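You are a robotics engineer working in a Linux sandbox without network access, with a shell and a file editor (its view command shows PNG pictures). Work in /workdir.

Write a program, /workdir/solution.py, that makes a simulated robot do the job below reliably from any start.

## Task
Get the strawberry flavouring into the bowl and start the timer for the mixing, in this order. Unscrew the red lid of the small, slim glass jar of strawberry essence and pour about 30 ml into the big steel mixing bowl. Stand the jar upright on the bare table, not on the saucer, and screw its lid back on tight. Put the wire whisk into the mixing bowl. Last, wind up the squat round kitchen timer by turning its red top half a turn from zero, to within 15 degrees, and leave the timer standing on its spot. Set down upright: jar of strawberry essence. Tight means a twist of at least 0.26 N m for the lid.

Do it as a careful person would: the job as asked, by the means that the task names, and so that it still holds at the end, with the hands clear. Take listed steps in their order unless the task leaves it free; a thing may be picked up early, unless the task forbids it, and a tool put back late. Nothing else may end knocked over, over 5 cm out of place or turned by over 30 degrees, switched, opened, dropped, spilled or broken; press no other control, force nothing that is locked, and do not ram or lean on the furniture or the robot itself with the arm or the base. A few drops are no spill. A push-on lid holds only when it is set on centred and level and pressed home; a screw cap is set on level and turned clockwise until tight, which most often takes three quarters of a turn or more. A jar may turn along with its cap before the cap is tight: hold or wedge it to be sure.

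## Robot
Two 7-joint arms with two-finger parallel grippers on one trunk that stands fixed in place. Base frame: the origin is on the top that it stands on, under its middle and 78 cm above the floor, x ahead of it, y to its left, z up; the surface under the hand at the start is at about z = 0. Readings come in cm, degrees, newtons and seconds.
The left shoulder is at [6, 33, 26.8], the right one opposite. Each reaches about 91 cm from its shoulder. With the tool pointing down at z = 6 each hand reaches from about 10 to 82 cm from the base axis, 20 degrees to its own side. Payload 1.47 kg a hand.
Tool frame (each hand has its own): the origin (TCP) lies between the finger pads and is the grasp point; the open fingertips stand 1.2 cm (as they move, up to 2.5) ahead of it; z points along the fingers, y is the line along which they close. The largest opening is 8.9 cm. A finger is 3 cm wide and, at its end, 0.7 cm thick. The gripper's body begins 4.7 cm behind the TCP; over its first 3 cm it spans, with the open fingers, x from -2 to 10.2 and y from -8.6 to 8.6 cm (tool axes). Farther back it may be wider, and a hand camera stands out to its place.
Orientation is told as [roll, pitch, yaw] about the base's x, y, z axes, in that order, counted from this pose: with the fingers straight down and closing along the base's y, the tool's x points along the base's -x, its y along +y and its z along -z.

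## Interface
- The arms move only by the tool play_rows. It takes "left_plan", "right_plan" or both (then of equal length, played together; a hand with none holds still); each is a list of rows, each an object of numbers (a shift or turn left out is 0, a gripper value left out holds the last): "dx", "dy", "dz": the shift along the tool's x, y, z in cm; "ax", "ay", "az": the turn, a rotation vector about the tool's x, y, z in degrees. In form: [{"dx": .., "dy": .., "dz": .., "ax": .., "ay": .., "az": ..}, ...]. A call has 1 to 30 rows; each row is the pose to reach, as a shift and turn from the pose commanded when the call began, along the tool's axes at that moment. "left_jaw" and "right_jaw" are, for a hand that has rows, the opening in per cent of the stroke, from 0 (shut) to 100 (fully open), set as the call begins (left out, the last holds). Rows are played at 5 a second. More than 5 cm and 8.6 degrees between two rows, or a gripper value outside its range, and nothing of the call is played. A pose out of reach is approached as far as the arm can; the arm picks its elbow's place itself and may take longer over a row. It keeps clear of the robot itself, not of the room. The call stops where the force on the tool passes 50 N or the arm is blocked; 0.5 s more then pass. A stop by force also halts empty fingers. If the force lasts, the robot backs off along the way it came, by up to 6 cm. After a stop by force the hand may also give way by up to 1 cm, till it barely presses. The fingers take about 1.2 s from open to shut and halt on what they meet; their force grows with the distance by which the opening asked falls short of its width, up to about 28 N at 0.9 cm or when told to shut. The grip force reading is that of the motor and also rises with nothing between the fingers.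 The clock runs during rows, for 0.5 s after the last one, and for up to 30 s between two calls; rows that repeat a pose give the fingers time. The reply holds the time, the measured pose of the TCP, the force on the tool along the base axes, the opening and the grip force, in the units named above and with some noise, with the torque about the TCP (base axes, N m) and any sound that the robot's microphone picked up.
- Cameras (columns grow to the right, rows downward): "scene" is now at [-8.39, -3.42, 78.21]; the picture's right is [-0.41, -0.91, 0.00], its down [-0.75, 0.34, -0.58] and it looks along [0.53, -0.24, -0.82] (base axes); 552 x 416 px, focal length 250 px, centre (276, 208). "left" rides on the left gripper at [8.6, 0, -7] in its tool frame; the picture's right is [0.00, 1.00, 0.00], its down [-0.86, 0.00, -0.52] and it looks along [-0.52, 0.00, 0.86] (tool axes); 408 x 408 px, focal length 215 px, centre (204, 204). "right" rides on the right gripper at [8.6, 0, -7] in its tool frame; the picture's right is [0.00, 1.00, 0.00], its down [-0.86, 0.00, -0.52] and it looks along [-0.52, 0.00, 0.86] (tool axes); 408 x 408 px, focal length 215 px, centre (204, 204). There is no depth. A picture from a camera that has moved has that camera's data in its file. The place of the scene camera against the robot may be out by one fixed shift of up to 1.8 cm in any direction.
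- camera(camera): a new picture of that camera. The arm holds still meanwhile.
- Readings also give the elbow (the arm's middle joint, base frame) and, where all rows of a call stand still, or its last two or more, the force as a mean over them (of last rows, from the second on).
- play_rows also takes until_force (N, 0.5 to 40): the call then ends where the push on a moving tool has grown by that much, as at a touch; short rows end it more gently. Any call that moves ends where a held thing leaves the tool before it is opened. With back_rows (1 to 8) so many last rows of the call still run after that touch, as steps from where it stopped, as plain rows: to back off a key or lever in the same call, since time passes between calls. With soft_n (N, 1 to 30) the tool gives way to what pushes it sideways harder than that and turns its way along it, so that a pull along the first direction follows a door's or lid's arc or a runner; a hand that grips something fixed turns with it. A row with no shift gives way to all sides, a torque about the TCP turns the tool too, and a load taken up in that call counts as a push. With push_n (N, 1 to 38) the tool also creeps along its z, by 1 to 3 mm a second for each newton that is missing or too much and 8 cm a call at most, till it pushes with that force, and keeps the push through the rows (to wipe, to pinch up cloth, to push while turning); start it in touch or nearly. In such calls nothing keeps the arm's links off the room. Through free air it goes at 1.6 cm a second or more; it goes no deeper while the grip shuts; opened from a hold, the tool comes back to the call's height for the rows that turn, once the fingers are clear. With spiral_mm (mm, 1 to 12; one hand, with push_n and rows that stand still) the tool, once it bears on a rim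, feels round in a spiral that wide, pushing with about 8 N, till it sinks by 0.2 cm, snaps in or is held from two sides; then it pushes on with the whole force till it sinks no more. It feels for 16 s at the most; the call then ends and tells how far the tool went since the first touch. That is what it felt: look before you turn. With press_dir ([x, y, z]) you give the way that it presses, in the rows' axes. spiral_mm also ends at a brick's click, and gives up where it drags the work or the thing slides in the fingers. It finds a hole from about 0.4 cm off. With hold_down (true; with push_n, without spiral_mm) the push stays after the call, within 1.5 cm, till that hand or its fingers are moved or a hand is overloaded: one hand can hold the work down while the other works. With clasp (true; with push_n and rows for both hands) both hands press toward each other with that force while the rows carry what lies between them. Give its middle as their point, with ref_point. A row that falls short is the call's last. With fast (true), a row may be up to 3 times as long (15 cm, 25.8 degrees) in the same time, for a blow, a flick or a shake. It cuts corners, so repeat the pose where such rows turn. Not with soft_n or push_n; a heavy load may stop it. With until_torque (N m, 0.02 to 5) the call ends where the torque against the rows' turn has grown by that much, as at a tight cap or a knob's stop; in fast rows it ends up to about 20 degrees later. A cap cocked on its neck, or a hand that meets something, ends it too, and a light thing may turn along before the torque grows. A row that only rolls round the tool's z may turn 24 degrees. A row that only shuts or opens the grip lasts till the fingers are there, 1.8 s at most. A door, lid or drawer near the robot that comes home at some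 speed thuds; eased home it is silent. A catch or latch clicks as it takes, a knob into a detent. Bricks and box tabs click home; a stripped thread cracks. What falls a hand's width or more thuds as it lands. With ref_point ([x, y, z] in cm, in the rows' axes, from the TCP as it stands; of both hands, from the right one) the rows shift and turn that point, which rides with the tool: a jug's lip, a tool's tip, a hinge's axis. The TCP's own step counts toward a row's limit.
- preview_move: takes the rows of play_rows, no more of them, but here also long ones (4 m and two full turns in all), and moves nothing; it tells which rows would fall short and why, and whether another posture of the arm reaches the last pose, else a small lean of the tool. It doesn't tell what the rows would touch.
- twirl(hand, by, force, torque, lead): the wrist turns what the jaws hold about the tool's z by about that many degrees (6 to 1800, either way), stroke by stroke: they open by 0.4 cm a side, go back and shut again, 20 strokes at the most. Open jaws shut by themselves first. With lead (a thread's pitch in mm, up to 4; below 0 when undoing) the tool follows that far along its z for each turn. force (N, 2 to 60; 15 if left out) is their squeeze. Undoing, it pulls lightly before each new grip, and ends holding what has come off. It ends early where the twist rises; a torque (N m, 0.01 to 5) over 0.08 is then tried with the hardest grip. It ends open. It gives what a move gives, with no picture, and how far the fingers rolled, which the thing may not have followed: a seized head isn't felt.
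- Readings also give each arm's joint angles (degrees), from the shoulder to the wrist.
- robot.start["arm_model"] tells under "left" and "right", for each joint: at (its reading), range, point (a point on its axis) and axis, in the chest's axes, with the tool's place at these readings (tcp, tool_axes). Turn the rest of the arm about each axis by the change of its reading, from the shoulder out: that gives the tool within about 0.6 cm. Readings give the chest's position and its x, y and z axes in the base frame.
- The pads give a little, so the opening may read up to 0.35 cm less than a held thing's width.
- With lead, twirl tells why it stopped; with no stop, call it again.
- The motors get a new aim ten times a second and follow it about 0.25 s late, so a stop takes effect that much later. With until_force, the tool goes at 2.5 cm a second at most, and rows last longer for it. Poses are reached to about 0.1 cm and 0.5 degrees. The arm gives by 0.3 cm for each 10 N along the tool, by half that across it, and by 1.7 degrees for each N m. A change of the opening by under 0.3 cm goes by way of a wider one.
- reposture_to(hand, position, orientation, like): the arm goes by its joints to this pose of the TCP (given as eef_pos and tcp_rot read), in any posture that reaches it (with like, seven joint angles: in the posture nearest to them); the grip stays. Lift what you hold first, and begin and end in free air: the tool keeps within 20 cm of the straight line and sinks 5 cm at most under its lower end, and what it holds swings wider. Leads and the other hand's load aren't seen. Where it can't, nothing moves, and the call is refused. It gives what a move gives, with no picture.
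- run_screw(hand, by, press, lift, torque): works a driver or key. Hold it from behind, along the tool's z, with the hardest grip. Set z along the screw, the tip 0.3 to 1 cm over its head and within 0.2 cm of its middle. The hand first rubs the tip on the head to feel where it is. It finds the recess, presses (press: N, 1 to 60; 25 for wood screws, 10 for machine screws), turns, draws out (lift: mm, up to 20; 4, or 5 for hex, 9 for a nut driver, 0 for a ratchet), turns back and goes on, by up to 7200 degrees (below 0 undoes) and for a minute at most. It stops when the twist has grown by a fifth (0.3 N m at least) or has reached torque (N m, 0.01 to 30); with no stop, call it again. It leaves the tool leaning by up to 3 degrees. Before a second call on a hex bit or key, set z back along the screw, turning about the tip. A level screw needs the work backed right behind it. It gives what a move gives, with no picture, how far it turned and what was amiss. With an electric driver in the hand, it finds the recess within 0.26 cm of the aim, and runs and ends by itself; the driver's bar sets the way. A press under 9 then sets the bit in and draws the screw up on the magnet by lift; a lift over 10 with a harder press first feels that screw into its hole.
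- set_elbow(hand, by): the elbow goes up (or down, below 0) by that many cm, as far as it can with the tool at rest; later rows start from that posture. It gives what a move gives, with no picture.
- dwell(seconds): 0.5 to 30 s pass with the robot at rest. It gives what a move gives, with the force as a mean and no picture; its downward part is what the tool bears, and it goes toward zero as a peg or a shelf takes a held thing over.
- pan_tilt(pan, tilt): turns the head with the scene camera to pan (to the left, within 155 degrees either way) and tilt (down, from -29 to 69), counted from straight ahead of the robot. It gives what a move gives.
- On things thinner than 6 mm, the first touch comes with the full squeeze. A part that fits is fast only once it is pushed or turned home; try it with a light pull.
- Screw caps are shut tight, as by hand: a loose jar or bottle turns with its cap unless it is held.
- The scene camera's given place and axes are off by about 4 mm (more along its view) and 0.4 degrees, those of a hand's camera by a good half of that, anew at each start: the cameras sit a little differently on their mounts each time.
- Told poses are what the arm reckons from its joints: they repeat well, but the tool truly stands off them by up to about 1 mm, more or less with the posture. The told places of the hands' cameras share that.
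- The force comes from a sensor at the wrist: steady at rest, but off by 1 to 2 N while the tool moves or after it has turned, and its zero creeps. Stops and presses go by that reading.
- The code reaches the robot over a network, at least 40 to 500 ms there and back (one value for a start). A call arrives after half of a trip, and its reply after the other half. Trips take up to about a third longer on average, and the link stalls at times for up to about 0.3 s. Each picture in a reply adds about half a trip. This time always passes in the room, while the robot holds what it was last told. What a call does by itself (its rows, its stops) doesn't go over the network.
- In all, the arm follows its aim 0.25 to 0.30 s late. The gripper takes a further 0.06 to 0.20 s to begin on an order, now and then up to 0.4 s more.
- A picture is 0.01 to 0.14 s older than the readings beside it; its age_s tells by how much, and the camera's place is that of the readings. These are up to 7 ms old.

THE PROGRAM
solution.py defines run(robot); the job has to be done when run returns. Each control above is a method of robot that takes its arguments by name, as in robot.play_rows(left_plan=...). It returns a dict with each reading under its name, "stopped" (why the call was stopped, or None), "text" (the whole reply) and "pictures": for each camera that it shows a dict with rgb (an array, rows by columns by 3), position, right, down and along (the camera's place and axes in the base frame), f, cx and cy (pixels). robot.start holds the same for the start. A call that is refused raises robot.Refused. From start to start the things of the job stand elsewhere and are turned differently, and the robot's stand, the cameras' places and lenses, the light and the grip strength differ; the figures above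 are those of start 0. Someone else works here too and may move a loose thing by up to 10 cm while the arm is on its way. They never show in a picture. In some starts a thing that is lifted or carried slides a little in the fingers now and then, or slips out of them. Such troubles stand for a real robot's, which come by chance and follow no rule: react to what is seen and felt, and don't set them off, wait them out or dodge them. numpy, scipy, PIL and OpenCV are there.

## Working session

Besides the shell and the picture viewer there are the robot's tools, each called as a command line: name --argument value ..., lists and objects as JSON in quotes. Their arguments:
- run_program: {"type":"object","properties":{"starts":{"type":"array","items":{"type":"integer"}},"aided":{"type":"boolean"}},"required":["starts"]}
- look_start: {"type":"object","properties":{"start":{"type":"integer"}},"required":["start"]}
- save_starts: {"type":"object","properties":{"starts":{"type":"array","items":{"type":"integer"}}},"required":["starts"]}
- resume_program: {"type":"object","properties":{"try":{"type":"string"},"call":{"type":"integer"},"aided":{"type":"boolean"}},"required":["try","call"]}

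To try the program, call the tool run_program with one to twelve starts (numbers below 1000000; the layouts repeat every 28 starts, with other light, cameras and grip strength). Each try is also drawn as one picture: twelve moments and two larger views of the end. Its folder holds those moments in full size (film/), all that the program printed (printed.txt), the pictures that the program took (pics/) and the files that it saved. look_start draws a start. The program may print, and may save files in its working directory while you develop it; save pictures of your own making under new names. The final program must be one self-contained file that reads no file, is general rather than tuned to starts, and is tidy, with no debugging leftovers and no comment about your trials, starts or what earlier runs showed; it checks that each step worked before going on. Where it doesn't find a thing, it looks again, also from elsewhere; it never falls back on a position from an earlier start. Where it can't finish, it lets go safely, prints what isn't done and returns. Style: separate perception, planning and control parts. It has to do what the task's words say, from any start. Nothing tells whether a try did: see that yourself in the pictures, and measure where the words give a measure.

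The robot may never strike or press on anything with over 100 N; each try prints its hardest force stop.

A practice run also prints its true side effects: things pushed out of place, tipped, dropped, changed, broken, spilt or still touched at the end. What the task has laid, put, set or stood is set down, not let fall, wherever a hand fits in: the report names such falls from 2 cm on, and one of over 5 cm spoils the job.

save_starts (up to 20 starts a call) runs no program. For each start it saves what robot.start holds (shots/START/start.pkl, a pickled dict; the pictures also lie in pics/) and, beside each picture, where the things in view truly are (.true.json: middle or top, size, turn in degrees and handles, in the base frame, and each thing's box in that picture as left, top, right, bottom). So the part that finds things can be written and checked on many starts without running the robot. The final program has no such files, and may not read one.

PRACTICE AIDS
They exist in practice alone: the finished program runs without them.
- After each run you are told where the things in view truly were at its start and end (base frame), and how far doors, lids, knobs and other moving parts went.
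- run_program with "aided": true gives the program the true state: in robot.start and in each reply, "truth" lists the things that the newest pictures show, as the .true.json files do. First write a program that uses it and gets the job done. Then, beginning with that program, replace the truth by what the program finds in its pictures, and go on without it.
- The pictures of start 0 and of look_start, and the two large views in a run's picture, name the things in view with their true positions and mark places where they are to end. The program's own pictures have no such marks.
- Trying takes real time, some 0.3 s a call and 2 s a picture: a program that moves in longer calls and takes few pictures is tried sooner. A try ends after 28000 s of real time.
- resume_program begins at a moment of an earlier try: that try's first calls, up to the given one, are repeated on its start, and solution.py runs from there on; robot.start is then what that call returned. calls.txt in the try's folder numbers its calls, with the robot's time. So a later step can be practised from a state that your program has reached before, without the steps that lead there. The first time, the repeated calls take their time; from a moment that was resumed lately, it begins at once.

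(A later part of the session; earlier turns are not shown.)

```bash
cd /workdir; ls dev dev/src runs; cat dev/src/00_head.py dev/src/05_things.py dev/src/10_geometry.py dev/src/20_body.py
```

```text
dev:
base.py
c1.py
c2.py
common.py
crop.py
ds.py
kin.py
last.sh
mont.py
src
t_find.py
x1.py
x2.py
x3.py
x4.py
x5.py
x6.py
x7.py

dev/src:
00_head.py
05_things.py
10_geometry.py
20_body.py
30_view.py
50_plan0.py
60_arm.py

runs:
003_start2
004_start0
005_start0
006_start0
007_start0
008_start12
008_start14
008_start2
008_start5
009_start0
009_start28
010_start28
010_start29
010_start30
010_start31
010_start32
010_start33
010_start34
010_start35
010_start36
010_start37
010_start38
010_start39
011_start40
011_start41
011_start42
011_start43
011_start44
011_start45
011_start47
011_start48
011_start51
011_start52
import math
from collections import namedtuple

import cv2
import numpy as np
from numpy.linalg import norm
from scipy import ndimage, optimize
from scipy.spatial.transform import Rotation

# ---------------------------------------------------------------- the things (cm, degrees, N m)

JAR_RADIUS, JAR_HEIGHT, MOUTH_RADIUS = 2.15, 10.0, 1.6
LID_RADIUS, LID_HEIGHT, CAPPED_HEIGHT = 1.95, 1.8, 10.4
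LID_RINGS = ((0.0, 1.75), (-0.2, 1.95), (-1.8, 1.95))     # (height from the top, radius)
THREAD_PITCH = 0.3
SAUCER_RADIUS, SAUCER_FLOOR, SAUCER_RIM = 7.5, 0.6, 2.0
BOWL_RADIUS, BOWL_HEIGHT, BOWL_FLOOR = 12.9, 12.5, 0.7
TIMER_RADIUS, TIMER_HEIGHT = 3.1, 5.9
TIMER_RINGS = ((0.0, 2.0), (-0.4, 2.75), (-1.0, 3.1))
WHISK_HANDLE, HANDLE_RADIUS, HANDLE_HEIGHT = 11.2, 1.1, 1.4
WHISK_TIP, HEAD_RADIUS = 22.4, 2.75                       # the tip is counted from the handle's middle

# ---------------------------------------------------------------- geometry

UP = np.array([0.0, 0.0, 1.0])
FINGERS_DOWN = np.diag([-1.0, 1.0, -1.0])
Pose = namedtuple("Pose", "p R")


class Trouble(Exception):
    """A step did not work out; the message says what was seen or felt."""


def turn(rotvec):
    return Rotation.from_rotvec(np.asarray(rotvec, float), degrees=True).as_matrix()


def rotvec(R):
    return Rotation.from_matrix(R).as_rotvec(degrees=True)


def wrap(angle):
    return (angle + 180.0) % 360.0 - 180.0


def heading(angle):
    """Level unit vector(s) at this azimuth."""
    a = np.radians(angle)
    return np.stack([np.cos(a), np.sin(a), np.zeros_like(a)], -1)


def azimuth(v):
    return math.degrees(math.atan2(v[1], v[0]))


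def at(place, z):
    return np.array([place[0], place[1], z], float)


def gap(a, b):
    """Distance of two places, seen from above."""
    return math.hypot(a[0] - b[0], a[1] - b[1])


def downward(yaw):
    """Fingers down; the hand's camera stands out toward the azimuth yaw + 180."""
    return turn(UP * yaw) @ FINGERS_DOWN


def sideways(bearing, dip):
    """Fingers along the bearing and dipping below the level, camera on top."""
    return turn(heading(bearing + 90) * (dip - 90)) @ downward(bearing + 180)


def shifted(pose, by):
    return Pose(pose.p + by, pose.R)


def between(start, waypoints, step, angle):
    """Poses through the waypoints, at most step cm and angle degrees apart."""
    poses = []
    for end in waypoints:
        swing = rotvec(start.R.T @ end.R)
        n = max(1, math.ceil(max(norm(end.p - start.p) / step, norm(swing) / angle)))
        poses += [Pose(start.p + (end.p - start.p) * i / n, start.R @ turn(swing * i / n))
                  for i in range(1, n + 1)]
        start = end
    return poses


def pose_in(reading, hand):
    R = Rotation.from_euler("xyz", reading[hand + "_tcp_rot"], degrees=True).as_matrix()
    return Pose(np.array(reading[hand + "_eef_pos"], float), R @ FINGERS_DOWN)


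# ---------------------------------------------------------------- the robot's body

HANDS = ("left", "right")
FULL_OPENING = 8.88


def finger_reach(opening):
    """How far the fingertips stand ahead of the TCP."""
    return float(np.interp(opening, [2.2, 4.4, 6.2, FULL_OPENING], [2.5, 2.38, 2.05, 1.2]))


def hand_balls(opening):
    """The hand as balls (x, y, z, radius) in the tool frame."""
    tip, half = finger_reach(opening), opening / 2
    balls = [(8.85, 0, -7.5, 1.8), (6, 0, -9, 1.3), (0, 0, -7, 2.6)]
    for s in (-1, 1):
        balls += [(x, s * (half + 0.45), tip - z, 0.8) for x in (-0.8, 0.8) for z in (0.7, 2, 3.3)]
        balls += [(0, s * (half + 1.3), tip - 4.7, 1.5), (0, s * (half + 2.6), -4.6, 1.6),
                  (0, s * 3.2, -7, 2.6), (0, s * 1.5, -10, 3.7)]
    balls += [(0, 0, -z, 4.3) for z in range(13, 27, 3)]
    return np.array(balls, float)


def placed(balls, pose):
    return np.column_stack([balls[:, :3] @ pose.R.T + pose.p, balls[:, 3]])


def rod(a, b, radius):
    n = 2 + int(norm(np.subtract(b, a)) / (0.6 * radius))
    return np.column_stack([np.linspace(a, b, n), np.full(n, radius)])


def ball_gap(a, b):
    return (norm(a[:, None, :3] - b[None, :, :3], axis=-1) - a[:, None, 3] - b[None, :, 3]).min()


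class Linkage:
    """Forward and inverse kinematics of one arm."""

    def __init__(self, start, hand):
        model, chest = start["arm_model"][hand], np.array(start["chest position"], float)
        self.told = np.array(model["at"], float)
        self.low, self.high = np.array(model["range"], float).T
        self.points = np.array(model["point"], float) + chest
        self.axes = np.array(model["axis"], float)
        self.axes /= norm(self.axes, axis=1)[:, None]
        self.skews = [np.cross(np.eye(3), axis) for axis in self.axes]
        u, _, v = np.linalg.svd(np.array(model["tool_axes"], float).T)
        self.tool = Pose(np.array(model["tcp"], float) + chest, u @ v)
        self.shoulder = self.points[0]

    def forward(self, q):
        """The tool's pose, and a point and the axis of each joint."""
        R, t, points, axes = np.eye(3), np.zeros(3), np.empty((7, 3)), np.empty((7, 3))
        for i, (a, k) in enumerate(zip(np.radians(q - self.told), self.skews)):
            points[i], axes[i] = R @ self.points[i] + t, R @ self.axes[i]
            R = R + R @ k @ (math.sin(a) * np.eye(3) + (1 - math.cos(a)) * k)
            t = points[i] - R @ self.points[i]
        return Pose(R @ self.tool.p + t, R @ self.tool.R), points, axes

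    def solve(self, pose, q, easy=False, margin=8.0):
        """Joint angles near q for a pose, or None; with easy, the elbow is drawn upward."""
        q = np.array(q, float)
        for k in range(45):
            tool, points, axes = self.forward(q)
            error = np.r_[pose.p - tool.p, 20 * np.radians(rotvec(pose.R @ tool.R.T))]
            size, easing = norm(error), easy and k < 15
            if size < 0.05 and not easing:
                return q
            J = np.vstack([np.cross(axes, tool.p - points).T, 20 * axes.T])
            inverse = J.T @ np.linalg.inv(J @ J.T + np.eye(6))
            step = np.degrees(inverse @ error) * min(1.0, 10 / max(size, 1e-9))
            if easing:
                step -= (np.eye(7) - inverse @ J)[:, 2] * 0.6 * q[2]
            q = np.clip(q + step, self.low + margin, self.high - margin)
        return None

    def follow(self, poses, q, margin=8.0):
        """Joint angles along a path, or None where the arm cannot keep to it."""
        track = []
        for pose in poses:
            onward = self.solve(pose, q, margin=margin)
            if onward is None or np.abs(onward - q).max() > 50:
                return None
            track.append(q := onward)
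        return track

    def postures(self, pose):
        """Elbow-up postures for a pose, those with the most play in the wrist first."""
        reach = pose.p - 25 * pose.R[:, 2] - self.shoulder
        swing = azimuth(reach) * self.axes[0, 2]
        across = np.cross(heading(azimuth(reach)), pose.R[:, 2])[2] * self.axes[0, 2]
        found = []
        for roll in (-120, 0, 120):
            q = self.solve(pose, [swing, 0, 0, 120, 90 * across, 65, roll], easy=True)
            sound = q is not None and abs(q[2]) < 45 and q[5] > 10 and abs(q[0] - swing) < 60
            if sound and all(np.abs(q - other).max() > 30 for other in found):
                found.append(q)
        return sorted(found, key=lambda q: abs(q[4]) + abs(q[6]))

    def balls(self, q, opening):
        """The arm, from its shoulder out, as balls in the base frame."""
        tool, points, axes = self.forward(q)
        shoulder, upper, elbow, wrist = points[1:5]
        forearm = wrist + axes[4] * ((elbow - wrist) @ axes[4])
        back, halfway = tool.p - 25 * tool.R[:, 2], 0.45 * (upper - shoulder)
        hump, knee = shoulder + 7 * axes[1], elbow - 7 * axes[3]
        return np.vstack([
            placed(hand_balls(opening), tool), rod(back, wrist, 4.6),
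            rod(back - 3 * axes[5], wrist - 5 * axes[5], 4.2), rod(wrist, forearm, 5.0),
            rod(forearm, knee, 5.2), rod(knee, elbow, 5.2), rod(upper, shoulder + halfway, 5.4),
            rod(hump + halfway, hump, 5.0), rod(hump, shoulder, 5.6), rod(shoulder, at(shoulder, 2), 5.6)])


def trunk_balls():
    """The stand of the head: foot, clamp and pole."""
    return np.vstack([rod([0, 0, 0], [0, 0, 2], 5.5), rod([1, 0, 10], [-8, 0, 10], 3.3),
                      rod([-5, 0, 12], [-11, 0, 70], 2.8)])
```

```bash
cd /workdir; cat dev/src/30_view.py dev/src/50_plan0.py dev/src/60_arm.py
```

```text
# ---------------------------------------------------------------- perception

TABLE = (0.0, 90.0, -50.0, 46.0)      # x and y limits of the part that is looked at


class View:
    """A picture with its camera, and which of its pixels the robot does not cover."""

    def __init__(self, picture, robot_balls):
        self.rgb = np.asarray(picture["rgb"], np.float32)
        self.eye = np.array(picture["position"], float)
        self.axes = np.array([picture["right"], picture["down"], picture["along"]], float)
        self.f, self.centre = float(picture["f"]), np.array([picture["cx"], picture["cy"]], float) - 0.5
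        height, width = self.rgb.shape[:2]
        v, u = np.mgrid[:height:2, :width:2]
        rays = np.stack([u - self.centre[0], v - self.centre[1], np.full(u.shape, self.f)], -1) @ self.axes
        self.rays = (rays / norm(rays, axis=-1, keepdims=True)).astype(np.float32)
        self.open = ~self.covered(robot_balls + [0, 0, 0, 0.35])
        top = self.rgb[self.open] if self.open.any() else self.rgb.reshape(-1, 3)
        self.rgb /= np.maximum(np.median(top, axis=0), 1.0)
        smooth = cv2.GaussianBlur(self.rgb, (0, 0), 0.7)
        self.red = self.rgb[..., 0] - self.rgb[..., 1:].max(axis=-1)
        self.redness = (smooth[..., 0] - smooth[..., 1:].max(axis=-1)) / (smooth.sum(axis=-1) + 0.15)
        self.colour = np.ptp(smooth, axis=-1) / (smooth.sum(axis=-1) + 0.3)
        self.shade = np.log(smooth.mean(axis=-1) + 0.15)

    def covered(self, balls):
        """The pixels that these balls cover."""
        mask = np.zeros(self.rays.shape[:2], bool)
        for *middle, radius in balls:
            line = (middle - self.eye).astype(np.float32)
            if norm(line) > radius + 2.0:
                mask |= self.rays @ line > math.sqrt(line @ line - radius ** 2)
        return mask.repeat(2, 0).repeat(2, 1)[:self.rgb.shape[0], :self.rgb.shape[1]]

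    def pixels(self, points):
        local = (np.asarray(points, float) - self.eye) @ self.axes.T
        return self.centre + self.f * local[..., :2] / np.maximum(local[..., 2:], 1e-3)

    def read(self, image, pixels):
        """Values of an image at a 2D array of pixels, zero outside it."""
        pixels = np.clip(pixels, -10, 5000).astype(np.float32)
        return cv2.remap(image.astype(np.float32), pixels[..., 0], pixels[..., 1], cv2.INTER_LINEAR)

    def flat(self, image, points):
        """An image laid on a 2D array of points, and where it is valid there."""
        pixels = self.pixels(points)
        return self.read(image, pixels), self.read(self.open, pixels) > 0.99


def sheet(limits, z, cell):
    """A level grid of points."""
    x, y = np.meshgrid(np.arange(limits[0], limits[1], cell), np.arange(limits[2], limits[3], cell),
                       indexing="ij")
    return np.stack([x, y, np.full(x.shape, z)], -1)


def around(place, reach):
    return TABLE if place is None else (place[0] - reach, place[0] + reach, place[1] - reach, place[1] + reach)


def stencil(reach, cell):
    n = int(reach / cell) + 1
    return np.mgrid[-n:n + 1, -n:n + 1] * cell


def sweep(image, kernel):
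    return cv2.filter2D(image.astype(np.float32), -1, kernel.astype(np.float32), borderType=cv2.BORDER_CONSTANT)


def peak(score, points):
    index = np.unravel_index(np.argmax(score), score.shape)
    return points[index], float(score[index])


def edge_lines(view, points, cell, faint):
    """Edge directions on a level grid as doubled angles (cos, sin), and where they are valid."""
    shade, valid = view.flat(view.shade, points)
    valid = ndimage.binary_erosion(valid, iterations=2)
    gx, gy = np.gradient(cv2.GaussianBlur(shade, (0, 0), 0.6), cell)
    weight = valid / (gx ** 2 + gy ** 2 + faint ** 2)
    return (gx ** 2 - gy ** 2) * weight, 2 * gx * gy * weight, valid


def find_red_top(views, height, radius, near=None, reach=14.0, avoid=()):
    """The place of a round red top of this radius at this height, or None."""
    cell = 0.25
    points = sheet(around(near, reach), height, cell)
    r = np.hypot(*stencil(radius + 1.8, cell))
    disc, ring = r < 0.9 * radius, (r > radius + 0.4) & (r < radius + 1.5)
    total, seen = 0.0, 0.0
    for view in views:
        red, valid = view.flat(np.clip((view.redness - 0.1) / 0.1, 0, 1), points)
        gaudy, _ = view.flat(np.clip((view.colour - 0.1) / 0.1, 0, 1), points)
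        total += sweep(red * valid, disc) / disc.sum() - sweep(gaudy * valid, ring) / ring.sum()
        seen += sweep(valid, disc) / disc.sum()
    score = total / np.maximum(seen + 0.2, 1.0)
    for place, distance in avoid:
        score[norm(points[..., :2] - place[:2], axis=-1) < distance] = 0
    place, best = peak(score, points)
    return (place, best) if best > 0.0 else None


def fit_red_top(view, top, rings):
    """The middle of a round red top, from its outline on the side away from the table, or None."""
    circle = heading(np.arange(0, 360, 5.0))
    shape = np.vstack([circle * radius + UP * z for z, radius in rings])
    top = np.array(top, float)
    for span in (1.2, 0.5, 0.35):
        middle, scale = view.pixels(top), view.f / ((top - view.eye) @ view.axes[2])
        upward = azimuth(view.pixels(top + UP) - middle)
        normals = heading(upward + np.linspace(-105, 105, 43))[:, :2]
        outline = view.pixels(top + shape)
        contacts = np.argmax(normals @ outline.T, axis=1)
        steps = np.linspace(-span, span, 41) * scale
        probes = outline[contacts][:, None] + steps[None, :, None] * normals[:, None]
        profile = view.read(view.red, probes)
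        inside, outside = profile[:, :8].max(axis=1), profile[:, -3:].mean(axis=1)
        level = (inside + outside) / 2
        last = np.clip(40 - np.argmax(profile[:, ::-1] > level[:, None], axis=1), 0, 39)
        a, b = (profile[np.arange(len(last)), last + k] for k in (0, 1))
        offsets = steps[last] + (steps[1] - steps[0]) * (a - level) / np.maximum(a - b, 1e-6)
        good = (inside > 0.15) & (outside < 0.4 * inside) & (view.read(view.open, probes).min(axis=1) > 0.99)
        if good.sum() < 20:
            return None
        slopes = [np.sum((view.pixels(top + shape[contacts] + 0.01 * axis) - outline[contacts]) * normals, axis=1)
                  for axis in np.eye(3)[:2]]
        A = np.column_stack([100 * slopes[0], 100 * slopes[1], np.full(len(normals), scale)])[good]
        fit = optimize.least_squares(lambda x: A @ x - offsets[good], np.zeros(3), loss="cauchy", f_scale=0.5)
        top[:2] += fit.x[:2]
    return top, fit.x[2], np.median(np.abs(fit.fun)) / scale


def find_bowl(views, near=None):
    """The middle of the bowl's rim, or None."""
    cell = 0.4
    points = sheet(around(near, 28.0), BOWL_HEIGHT, cell)
    x, y = stencil(BOWL_RADIUS + 1, cell)
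    ring = np.exp(-0.5 * ((np.hypot(x, y) - BOWL_RADIUS + 0.2) / 0.35) ** 2)
    ring /= ring.sum()
    double = 2 * np.arctan2(y, x)
    total, seen = 0.0, 0.0
    for view in views:
        cos, sin, valid = edge_lines(view, points, cell, 0.08)
        total += sweep(cos, ring * np.cos(double)) + sweep(sin, ring * np.sin(double))
        seen += sweep(valid, ring)
    score = total / (seen + 0.35)
    place, best = peak(score, points)
    second = np.where(norm(points - place, axis=-1) > 3, score, 0).max()
    return place, best, second


def find_whisk(views, near=None):
    """The middle of the whisk's handle and the bearing of its head, or None."""
    cell = 0.25
    points = sheet(around(near, 34.0), HANDLE_HEIGHT, cell)
    layers, seen = 0.0, 0.0
    for view in views:
        cos, sin, valid = edge_lines(view, points, cell, 0.16)
        gaudy, _ = view.flat(np.clip((view.colour - 0.06) / 0.08, 0, 1), points)
        layers, seen = layers + np.array([cos, sin, np.hypot(cos, sin), gaudy * valid]), seen + valid
    cos, sin, busy, gaudy = layers / (seen + 0.3)
    busy[seen == 0] = 0.3
    x, y = stencil(WHISK_TIP, cell)

    def match(bearing):
        a, half = math.radians(bearing), WHISK_HANDLE / 2
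        along, aside = x * math.cos(a) + y * math.sin(a), y * math.cos(a) - x * math.sin(a)
        lengthwise = -math.cos(2 * a) * cos - math.sin(2 * a) * sin

        def mean(layer, first, last, inner, outer):
            patch = (along > first) & (along < last) & (aside > inner) & (aside < outer)
            return sweep(layer, patch / patch.sum())

        handle = np.minimum.reduce([mean(lengthwise, *span, *side) for span in ((-half, 0), (0, half))
                                    for side in ((-1.3, -0.1), (0.1, 1.3))])
        wires = mean(lengthwise, half + 2, half + 10, -1.2, 1.2)
        nearby = (mean(busy, -half, half + 3, 2.0, 3.4) + mean(busy, -half, half + 3, -3.4, -2.0)
                  + mean(busy, -half - 5, -half - 1.5, -1.5, 1.5))
        score = handle + np.minimum(wires, handle) - 0.5 * nearby - 2 * mean(gaudy, -half, half + 8, -1.2, 1.2)
        return *peak(score, points), bearing

    allm = [match(b) for b in range(0, 360, 8)]
    _, _, rough = max(allm, key=lambda m: m[1])
    place, best, bearing = max((match(rough + b) for b in range(-5, 6)), key=lambda m: m[1])
    second = max(m[1] for m in allm if abs(wrap(m[2]-bearing))>30)
    return place, wrap(bearing), best, second


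# ---------------------------------------------------------------- planning

TRAVEL_HEIGHT = 34.0
HOVER_HEIGHT = 21.0


def doorway(linkage, pose):
    """The pose at travelling height from which a low pose is entered."""
    p = at(pose.p, max(pose.p[2], TRAVEL_HEIGHT))
    wrist = p - 25 * pose.R[:, 2] - linkage.shoulder
    excess = math.hypot(wrist[0], wrist[1]) - math.sqrt(max(62.0 ** 2 - wrist[2] ** 2, 0.0))
    return Pose(p - heading(azimuth(wrist)) * max(excess, 0.0), pose.R)


# ---------------------------------------------------------------- control: arms


class Arm:
    """One arm. Poses are absolute; aim is the pose that was last commanded."""

    def __init__(self, rig, hand):
        self.rig, self.hand = rig, hand
        self.linkage = Linkage(rig.robot.start, hand)
        self.aim = self.pose

    @property
    def pose(self):
        return pose_in(self.rig.reading, self.hand)

    @property
    def joints(self):
        return np.array(self.rig.reading[self.hand + "_joint angles"], float)

    @property
    def opening(self):
        return self.rig.reading[self.hand + "_gripper_width"]

    @property
    def lift(self):
        """Upward force on the tool, as a mean where the call gives one."""
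        reading = self.rig.reading
        return (reading.get(self.hand + "_mean force") or reading[self.hand + "_wrist_force"])[2]

    @property
    def twist(self):
        """Counter-clockwise torque on the tool about the vertical."""
        return self.rig.reading[self.hand + "_moment"][2]

    def balls(self):
        return self.linkage.balls(self.joints, self.opening)

    def off(self, pose):
        """How far the tool is from a pose, in cm and degrees."""
        now = self.pose
        return norm(now.p - pose.p), norm(rotvec(now.R.T @ pose.R))

    def play(self, poses, opening=None, **options):
        """Plays the poses as rows and tells why they were stopped, or None."""
        if opening is not None:
            options[self.hand + "_jaw"] = min(100.0, 100.0 * opening / FULL_OPENING)
        for first in range(0, len(poses), 30):
            part, (p, R) = poses[first:first + 30], self.aim
            rows = [dict(zip(("dx", "dy", "dz", "ax", "ay", "az"),
                             np.r_[R.T @ (pose.p - p), rotvec(R.T @ pose.R)].tolist())) for pose in part]
            stopped = self.rig.call("play_rows", **{self.hand + "_plan": rows}, **options)
            if stopped:
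                return stopped
            self.aim = part[-1]
            distance, angle = self.off(self.aim)
            if distance > 1.0 or angle > 4 or "push_n" in options:
                self.aim = self.pose
                if "push_n" not in options:
                    return f"{distance:.1f} cm and {angle:.0f} degrees short"
        return None

    def attempt(self, *waypoints, step=3.0, angle=7.0, rest=0, **options):
        poses = between(self.aim, waypoints, step, angle)
        return self.play(poses + poses[-1:] * rest, **options)

    def move(self, *waypoints, **options):
        stopped = self.attempt(*waypoints, **options)
        if stopped:
            raise Trouble(f"the {self.hand} hand did not get to its place ({stopped})")

    def settle(self, pose, **options):
        """Goes to a pose in free air and takes out what is left of the error."""
        self.move(pose, rest=2, **options)
        distance, angle = self.off(pose)
        if distance > 0.05 or angle > 0.4:
            self.aim = self.pose
            self.move(pose, rest=1)

    def feel_down(self, depth, force=3.0):
        """Sinks by up to depth cm and tells whether it touched."""
        return self.attempt(shifted(self.aim, -depth * UP), step=0.2, until_force=force) is not None

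    def set_fingers(self, opening):
        self.play([self.aim], opening=opening)

    def grip(self, width):
        """Shuts the fingers and tells whether a thing of this width is between them."""
        self.set_fingers(0.0)
        return self.holds(width)

    def holds(self, width):
        return width - 0.45 < self.opening < width + 0.3

    def rise(self):
        """Goes up to the travelling height, drawing in where the reach asks for it."""
        if self.aim.p[2] < TRAVEL_HEIGHT - 2:
            clear = Pose(at(self.aim.p, max(self.aim.p[2], HOVER_HEIGHT)), self.aim.R)
            self.move(clear, doorway(self.linkage, clear), step=4.0)

    def fly(self, pose, posture=None, opening=FULL_OPENING):
        """Takes the empty hand over everything on the table to a pose above it."""
        entry = doorway(self.linkage, pose)
        if posture is None:
            posture = next(iter(self.linkage.postures(entry)), None)
        if posture is None:
            raise Trouble(f"the {self.hand} arm cannot reach {np.round(pose.p)}")
        self.rise()
        like = self.linkage.solve(entry, posture)
        angles = Rotation.from_matrix(entry.R @ FINGERS_DOWN).as_euler("xyz", degrees=True)
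        self.rig.call("reposture_to", hand=self.hand, position=entry.p.tolist(), orientation=angles.tolist(),
                      like=(posture if like is None else like).tolist())
        self.aim = self.pose
        self.move(pose, step=4.0, rest=1, opening=opening)

    def look(self):
        return self.rig.look(self.hand)


class Rig:
    """The robot with its newest reading."""

    def __init__(self, robot):
        self.robot, self.reading = robot, robot.start
        self.arms = {hand: Arm(self, hand) for hand in HANDS}

    def call(self, name, **arguments):
        try:
            self.reading = getattr(self.robot, name)(**arguments)
        except self.robot.Refused as refusal:
            raise Trouble(f"{name} was refused ({refusal})") from refusal
        if self.reading["stopped"]:
            for arm in self.arms.values():
                arm.aim = arm.pose
        return self.reading["stopped"]

    def view(self, picture):
        return View(picture, np.vstack([arm.balls() for arm in self.arms.values()]))

    def look(self, camera):
        return self.view(self.robot.camera(camera=camera)["pictures"][camera])
```

```bash
cd /workdir; cat dev/ds.py dev/t_find.py dev/common.py dev/c2.py dev/mont.py dev/crop.py
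```

```text
import sys,glob,json,os,pickle,numpy as np,cv2
sys.path.insert(0,'/workdir/dev')
from common import load,loadpic
def src(upto='99'):
    g={}
    code=''.join(open(f).read() for f in sorted(glob.glob('/workdir/dev/src/*.py')) if os.path.basename(f)[:2]<=upto)
    open('/tmp/sol_src.py','w').write(code)
    sys.path.insert(0,'/tmp'); import importlib, sol_src; return importlib.reload(sol_src)
def shots(d):
    """list of (tag, cam, picture, state), truth dict for a try folder with index.json"""
    idx=json.load(open(d+'/index.json')); s=int(d.split('start')[-1])
    fs=[f for f in sorted(glob.glob(d+'/pics/*.png')) if not os.path.basename(f).startswith('000')]
    T={}
    out=[]
    for e,f in zip(idx,fs):
        assert e['cam'] in f
        for t in e['truth'] or []:
            if t['name']!='lid' or abs(t['centre'][2]-10.1)<.3 and t['size'][0]>3.8 and t['centre'][1]<5: T[t['name']]=t
        out.append((e['tag'],e['cam'],loadpic(f),e['state']))
    return out,T
import sys,time; sys.path.insert(0,'/workdir/dev')
from ds import *
S=src('49'); np.set_printoptions(precision=2,suppress=True,linewidth=200)
def mk(pic,state,L): return S.View(pic,np.vstack([L[h].balls(np.array(state[h+'_joint angles']),state[h+'_gripper_width']) for h in L]))
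def err(a,t): return np.round(np.asarray(a)[:2]-np.array(t[:2]),2)
st0,_=load(0); L={h:S.Linkage(st0,h) for h in S.HANDS}
if __name__=='__main__':
  for d in sorted(glob.glob('/workdir/runs/011_*')):
    sh,T=shots(d); t0=time.time(); V={(t,c):mk(p,s,L) for t,c,p,s in sh}; t1=time.time()
    sv=[V[k] for k in V if k[0] in 'AB']
    tm,s1=S.find_red_top(sv,5.3,3.0); jar,s2=S.find_red_top(sv,11,1.95,avoid=[(tm,6)]); _,s3=S.find_red_top(sv,11,1.95,avoid=[(tm,6),(jar,4)]) or (0,0);_,s4=S.find_red_top(sv,5.3,3.0,avoid=[(tm,4)]) or (0,0); t2=time.time()
    b,s5,s6=S.find_bowl(sv); t3=time.time(); w,a,s7,s8=S.find_whisk(sv); t4=time.time()
    print(d[-2:],'timer',err(tm,T['dial']['centre']),'%.2f/%.2f'%(s1,s4),'jar',err(jar,T['lid']['centre']),'%.2f/%.2f'%(s2,s3),'bowl',err(b,T['steel mixing bowl']['centre']),'%.2f/%.2f'%(s5,s6),'whisk',err(w,T['whisk']['handles'][0]),a,'%.2f/%.2f'%(s7,s8),np.diff([t0,t1,t2,t3,t4]).round(1))
import pickle, json, numpy as np, cv2, glob, os
def load(s):
    st=pickle.load(open(f'/workdir/shots/{s}/start.pkl','rb'))
    th={}
    allth=[]
    for c in ['scene','left','right']:
        j=json.load(open(f'/workdir/shots/{s}/pics/000_{c}.true.json'))
        allth=j['things']
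    return st, allth
def project(c,P):
    d=np.asarray(P,float)-np.asarray(c['position']); z=d@np.asarray(c['along'])
    return np.stack([c['cx']+c['f']*(d@np.asarray(c['right']))/z, c['cy']+c['f']*(d@np.asarray(c['down']))/z],-1)
def loadpic(f):
    c=json.load(open(f[:-4]+'.json')); c={k:(np.array(v) if isinstance(v,list) else v) for k,v in c.items()}; c['rgb']=cv2.imread(f)[...,::-1].copy(); return c
def sample(c,P,interp=cv2.INTER_CUBIC):
    uv=(project(c,P)-0.5).astype(np.float32)
    return cv2.remap(c['rgb'],uv[...,0],uv[...,1],interp)
import json
def run(robot):
    rig=Rig(robot); L,R=rig.arms['left'],rig.arms['right']; T={}; f=open('log.txt','w')
    def note(r):
        for t in r.get('truth',[]):
            if t['name']!='lid' or t['centre'][2]<15: T[t['name']]=t
    note(robot.start); idx=[]
    def pic(c,tag):
        r=robot.camera(camera=c); note(r); idx.append(dict(tag=tag,cam=c,truth=r.get('truth'),state={k:v for k,v in rig.reading.items() if k not in('pictures','truth','text','arm_model')})); json.dump(idx,open('index.json','w'))
        print(tag,c,rig.reading['time'],rig.reading.get(c+'_eef_pos'),rig.reading.get(c+'_joint angles'),file=f,flush=True)
    P=lambda x,y,z,yaw: Pose(np.array([x,y,z],float),downward(yaw))
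    L.fly(P(22,20,38,0)); R.fly(P(22,-20,38,0)); pic('left','A'); pic('right','A'); pic('scene','A')
    L.fly(P(48,16,40,160)); R.fly(P(50,-20,40,-160)); pic('left','B'); pic('right','B')
    jar=np.array(T['jar of strawberry essence']['centre']); tm=np.array(T['dial']['centre']); bowl=np.array(T['steel mixing bowl']['centre']); wh=np.array(T['whisk']['handles'][0])
    R.fly(P(jar[0],jar[1],21,-70)); pic('right','jar1')
    R.settle(P(jar[0],jar[1],21,20)); pic('right','jar2')
    R.settle(P(jar[0],jar[1],11.9,20)); pic('right','jar3')
    R.fly(P(24,-38,36,-60))
    L.fly(P(wh[0],wh[1],21,0)); pic('left','whisk1')
    L.fly(Pose(np.array([wh[0],wh[1],21.]),sideways(0,75))); pic('left','whisk2')
    if np.hypot(tm[0]-6,tm[1]+33)<24: A,sg=L,1
    else: A,sg=R,-1; L.fly(P(24,38,36,60))
    for k,yaw in enumerate((20,140,260)):
        y=azimuth(tm-A.linkage.shoulder)+sg*(yaw+20)
        p=Pose(at(tm,17)-heading(y)*6,downward(y))
        try:
            if k==0: A.fly(p)
            else: A.move(p,rest=1)
            pic(A.hand,'timer%d'%k)
        except Trouble as e: print(e,rig.reading['text'][-300:],file=f,flush=True)
    A.rise()
import sys,cv2,numpy as np
# usage: mont.py cols scale files...
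cols=int(sys.argv[1]); sc=float(sys.argv[2]); fs=sys.argv[3:]
ims=[]
for f in fs:
    im=cv2.imread(f); im=cv2.resize(im,None,fx=sc,fy=sc,interpolation=cv2.INTER_CUBIC if sc>1 else cv2.INTER_AREA)
    cv2.putText(im,'/'.join(f.split('/')[-3::2])[:-4] if len(f.split('/'))>2 else f,(3,14),0,0.45,(0,255,255),1); ims.append(im)
H=max(i.shape[0] for i in ims); W=max(i.shape[1] for i in ims)
ims=[cv2.copyMakeBorder(i,0,H-i.shape[0],0,W-i.shape[1],0) for i in ims]
while len(ims)%cols: ims.append(np.zeros_like(ims[0]))
cv2.imwrite('/tmp/m.png',np.vstack([np.hstack(ims[i:i+cols]) for i in range(0,len(ims),cols)]))
import sys,cv2,numpy as np
# usage: crop.py cols scale x0 y0 x1 y1 files...
cols=int(sys.argv[1]); sc=float(sys.argv[2]); x0,y0,x1,y1=map(int,sys.argv[3:7]); fs=sys.argv[7:]
ims=[]
for f in fs:
    im=cv2.imread(f)[y0:y1,x0:x1]; im=cv2.resize(im,None,fx=sc,fy=sc,interpolation=cv2.INTER_CUBIC)
    cv2.putText(im,'/'.join(f.split('/')[-3::2])[:-4],(3,14),0,0.45,(0,255,255),1); ims.append(im)
while len(ims)%cols: ims.append(np.zeros_like(ims[0]))
cv2.imwrite('/tmp/m.png',np.vstack([np.hstack(ims[i:i+cols]) for i in range(0,len(ims),cols)]))
```

```bash
cd /workdir; cat dev/base.py dev/x7.py; cat dev/last.sh
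```

```text
import math, json
import numpy as np, cv2
from scipy.spatial.transform import Rotation as Rot
R0=np.diag([-1.,1.,-1.])
def rpy2R(rpy): return Rot.from_euler('xyz',rpy,degrees=True).as_matrix()@R0
def R2rpy(R): return Rot.from_matrix(R@R0).as_euler('xyz',degrees=True)
def rv(v): return Rot.from_rotvec(np.asarray(v,float),degrees=True).as_matrix()
def logR(R): return Rot.from_matrix(R).as_rotvec(degrees=True)
def Rz(a): return rv([0,0,a])
def down(yaw=0): return Rz(yaw)@R0
def side(heading,pitch=0):
    h,p=np.radians([heading,pitch])
    z=np.array([np.cos(h)*np.cos(p),np.sin(h)*np.cos(p),-np.sin(p)])
    y=np.array([np.sin(h),-np.cos(h),0.])
    return np.column_stack([np.cross(y,z),y,z])
_f=None
def log(*a):
    global _f
    if _f is None: _f=open('log.txt','w')
    print(*a,file=_f,flush=True)
class Bot:
    def __init__(s,robot):
        s.r=robot; s.last=robot.start; s.n=0
    def call(s,name,**k):
        r=getattr(s.r,name)(**k); s.n+=1
        if 'left_eef_pos' in r: s.last=r
        if r.get('stopped'): log('  STOP',s.n,name,r['stopped'][:110])
        x=[l for l in r['text'].split('\n') if not l.startswith(('time','left_','right_','chest','head','taken')) and 'joints allow' not in l and not l.startswith('stopped')]
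        if x: log('  TEXT',s.n,name,x)
        return r
    def pose(s,h): return np.array(s.last[h+'_eef_pos'],float),rpy2R(s.last[h+'_tcp_rot'])
    def rows(s,h,wps,step=3.,turn=7.):
        p0,Q0=s.pose(h); out=[]; p,Q=p0,Q0
        for p1,Q1 in wps:
            p1=np.asarray(p1,float); Q1=Q if Q1 is None else Q1
            w=logR(Q.T@Q1)
            n=max(1,int(math.ceil(max(np.linalg.norm(p1-p)/step,np.linalg.norm(w)/turn))))
            for i in range(1,n+1):
                out.append((p+(p1-p)*i/n,Q@rv(w*i/n)))
            p,Q=p1,Q1
        return out
    def rel(s,h,poses):
        p0,Q0=s.pose(h)
        return [dict(zip(('dx','dy','dz','ax','ay','az'),map(float,[*(Q0.T@(p-p0)),*logR(Q0.T@Q)]))) for p,Q in poses]
    def move(s,h,wps,step=3.,turn=7.,jaw=None,hold=0,**k):
        poses=s.rows(h,wps,step,turn); poses+=poses[-1:]*hold
        while poses:
            a={h+'_plan':s.rel(h,poses[:24])}; poses=poses[24:]
            if jaw is not None: a[h+'_jaw']=jaw
            r=s.call('play_rows',**a,**k)
            if r['stopped']: break
        return r
    def jaw(s,h,v,n=1):
        return s.call('play_rows',**{h+'_plan':[{}]*n,h+'_jaw':v})
    def pic(s,c):
        return s.call('camera',camera=c)['pictures'][c]
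    def show(s,h,tag=''):
        l=s.last; log(tag,s.n,'t',l['time'],h,l[h+'_eef_pos'],l[h+'_tcp_rot'],'F',l[h+'_wrist_force'],'M',l[h+'_moment'],'w',l[h+'_gripper_width'],l[h+'_grasp_force'],'q',l[h+'_joint angles'])
def truth(r,name,near=None):
    c=[t for t in r.get('truth',[]) if t['name']==name]
    if near is not None: c.sort(key=lambda t:np.linalg.norm(np.array(t['centre'][:2])-near[:2]))
    return c[0] if c else None
def run(robot):
    import warnings; warnings.simplefilter('ignore')
    np.set_printoptions(precision=2,suppress=True,linewidth=200)
    b=Bot(robot)
    K={h:Kin(robot.start['arm_model'][h],np.array(robot.start['chest position'])) for h in('left','right')}
    variant=0 if robot.start['pictures']['scene']['f']==250.0 else 1
    jar=np.array(truth(robot.start,'jar of strawberry essence')['centre'])
    wh=np.array(truth(robot.start,'whisk')['handles'][0])
    bowl=np.array(truth(robot.start,'steel mixing bowl')['centre'])*[1,1,0]
    S=np.array([27,-9,0.]); H=-130; PI=12
    def weigh(h,tag,s=2):
        r=b.call('dwell',seconds=s); log(tag,r['time'],r[h+'_mean force'],r[h+'_moment'])
    def lid():
        b.pic('left'); t=truth(b.last,'lid',S); j=truth(b.last,'jar of strawberry essence'); log('   lid',t['centre'],t['yaw'],t['tilt'],'jar',j['centre'],j['yaw'],j['tilt'])
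    b.move('right',[([jar[0],jar[1],20],down(0)),([jar[0],jar[1],11.9],down(0))],jaw=70,hold=2)
    weigh('right','empty'); b.jaw('right',0)
    b.move('right',[([jar[0],jar[1],14.5],None)],step=1); weigh('right','lifted')
    b.move('right',[([S[0],S[1],14.5],down(50)),([S[0],S[1],12],None)],step=2)
    b.move('right',[([S[0],S[1],10],None)],step=0.2,until_force=3); b.show('right','set')
    b.jaw('right',60)
    Q=side(H,PI); G=S+[0,0,5.0]-0.8*Q[:,2]
    P=G-8*Q[:,2]+[0,0,14]
    q,e=K['left'].ik(P,Q,[60,30,-30,140,100,90,-160])
    b.call('reposture_to',hand='left',position=list(P),orientation=list(R2rpy(Q)),like=list(q))
    b.move('left',[(G-8*Q[:,2]+[0,0,1],Q)],step=2,jaw=80)
    b.move('left',[(G,Q)],step=1,until_force=8,hold=2)
    b.jaw('left',0); b.show('left','grip'); lid()
    z=11.3; total=0
    for k in range(8):
        b.move('right',[([S[0],S[1],z],down(15))],turn=8,hold=1,jaw=56)
        b.jaw('right',0); b.show('right','grip')
        r=b.call('play_rows',right_plan=[{'az':-a,'dz':-a/360*0.3} for a in np.linspace(5,50,10)]); b.show('right','turned'); total+=50; z+=50/360*0.3
        r=b.call('play_rows',right_plan=[{'dz':-0.1*i} for i in range(1,7)],until_force=4); b.show('right','pulled %d'%total); lid()
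        if not r['stopped']: break
        b.move('right',[([S[0],S[1],z],None)],hold=1); b.jaw('right',56)
    pR,QR=b.pose('right'); pL,QL=b.pose('left')
    b.move('right',[(pR+[0,0,12],None),([22,-22,30],down(20))]); b.pic('left')
    Hp=-75; Q=side(Hp,12); hd=np.array([np.cos(np.radians(Hp)),np.sin(np.radians(Hp)),0]); lf=np.cross([0,0,1],hd)
    lip_t=QL.T@(S+[0,0,10]-pL)+np.array([0,-1.6,0])
    tgt=bowl-2*lf+[0,0,17.5]
    def pose(t):
        Qt=rv(-hd*t)@Q; return tgt+[0,0,max(0,(70-t)/70*7)]-Qt@lip_t,Qt
    b.move('left',[(pL+[0,0,16],None),pose(0)],step=2,turn=4); b.show('left'); weigh('left','ready'); b.pic('left')
    for t,w in ([(79,4),(82,4),(85,4)],[(83,2),(83,6)])[variant]:
        b.move('left',[pose(x) for x in list(np.linspace(0,70,11)[1:])+list(np.arange(71,t+.1,1))],turn=7.1)
        b.show('left','tilt %d'%t); b.pic('left'); weigh('left','w',w); b.pic('left'); log(truth(b.last,'jar of strawberry essence'))
        b.move('left',[pose(x) for x in np.linspace(t,0,13)[1:]],turn=7.2); weigh('left','up %d'%t); b.pic('left')
    b.move('left',[(pL+[0,0,16],QL),(pL+[0,0,1],QL)],step=2,turn=4); b.move('left',[(pL,QL)],step=.3,hold=2); b.show('left','back'); b.pic('left')
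    b.move('right',[(pR+[0,0,12],down(15)),(pR+[0,0,1],down(15))],hold=2); lid()
    b.move('right',[(pR-[0,0,1],down(15))],step=0.15,until_force=4); b.show('right','seated'); lid()
    total=0
    for k in range(10):
        p,_=b.pose('right'); z=p[2]
        if k:
            b.jaw('right',56); b.move('right',[([S[0],S[1],z],down(65))],turn=8,hold=1); b.jaw('right',0)
        a0=b.last['right_tcp_rot'][2]; n=10 if k else 2
        r=b.call('play_rows',right_plan=[{'az':5.*i} for i in range(1,n+1)],until_torque=0.35,push_n=4); total+=a0-b.last['right_tcp_rot'][2]; b.show('right','screw %.0f'%total); log(r['left_moment']); lid()
        if r['stopped']: break
    weigh('right','tight',1)
    b.jaw('right',60); b.jaw('left',80); b.move('left',[(G-8*QL[:,2]+[0,0,1],QL),(P,QL)],step=2)
    b.move('right',[([S[0],S[1],11.3],down(50))],hold=1); weigh('right','empty'); b.jaw('right',0)
    b.move('right',[([S[0],S[1],13],None)],step=1); weigh('right','lifted')
    Q=side(H,0); hd=Q[:,2]
    b.move('left',[(S+[0,0,30-11.3+3-8.6]-10*hd,Q)])
    b.move('right',[([S[0],S[1],30],None)]); b.move('left',[(S+[0,0,30-11.3+3-8.6]-4*hd,Q)],hold=3); b.pic('left'); log(truth(b.last,'jar of strawberry essence'))
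    b.move('left',[(P+[0,0,5],QL)])
    b.move('right',[([S[0],S[1],12],None)]); b.move('right',[([S[0],S[1],10],None)],step=0.2,until_force=3); b.jaw('right',100); b.move('right',[([S[0],S[1],25],None),([25,-25,30],down(0))])
ls -d /workdir/runs/* | sort | tail -1
```

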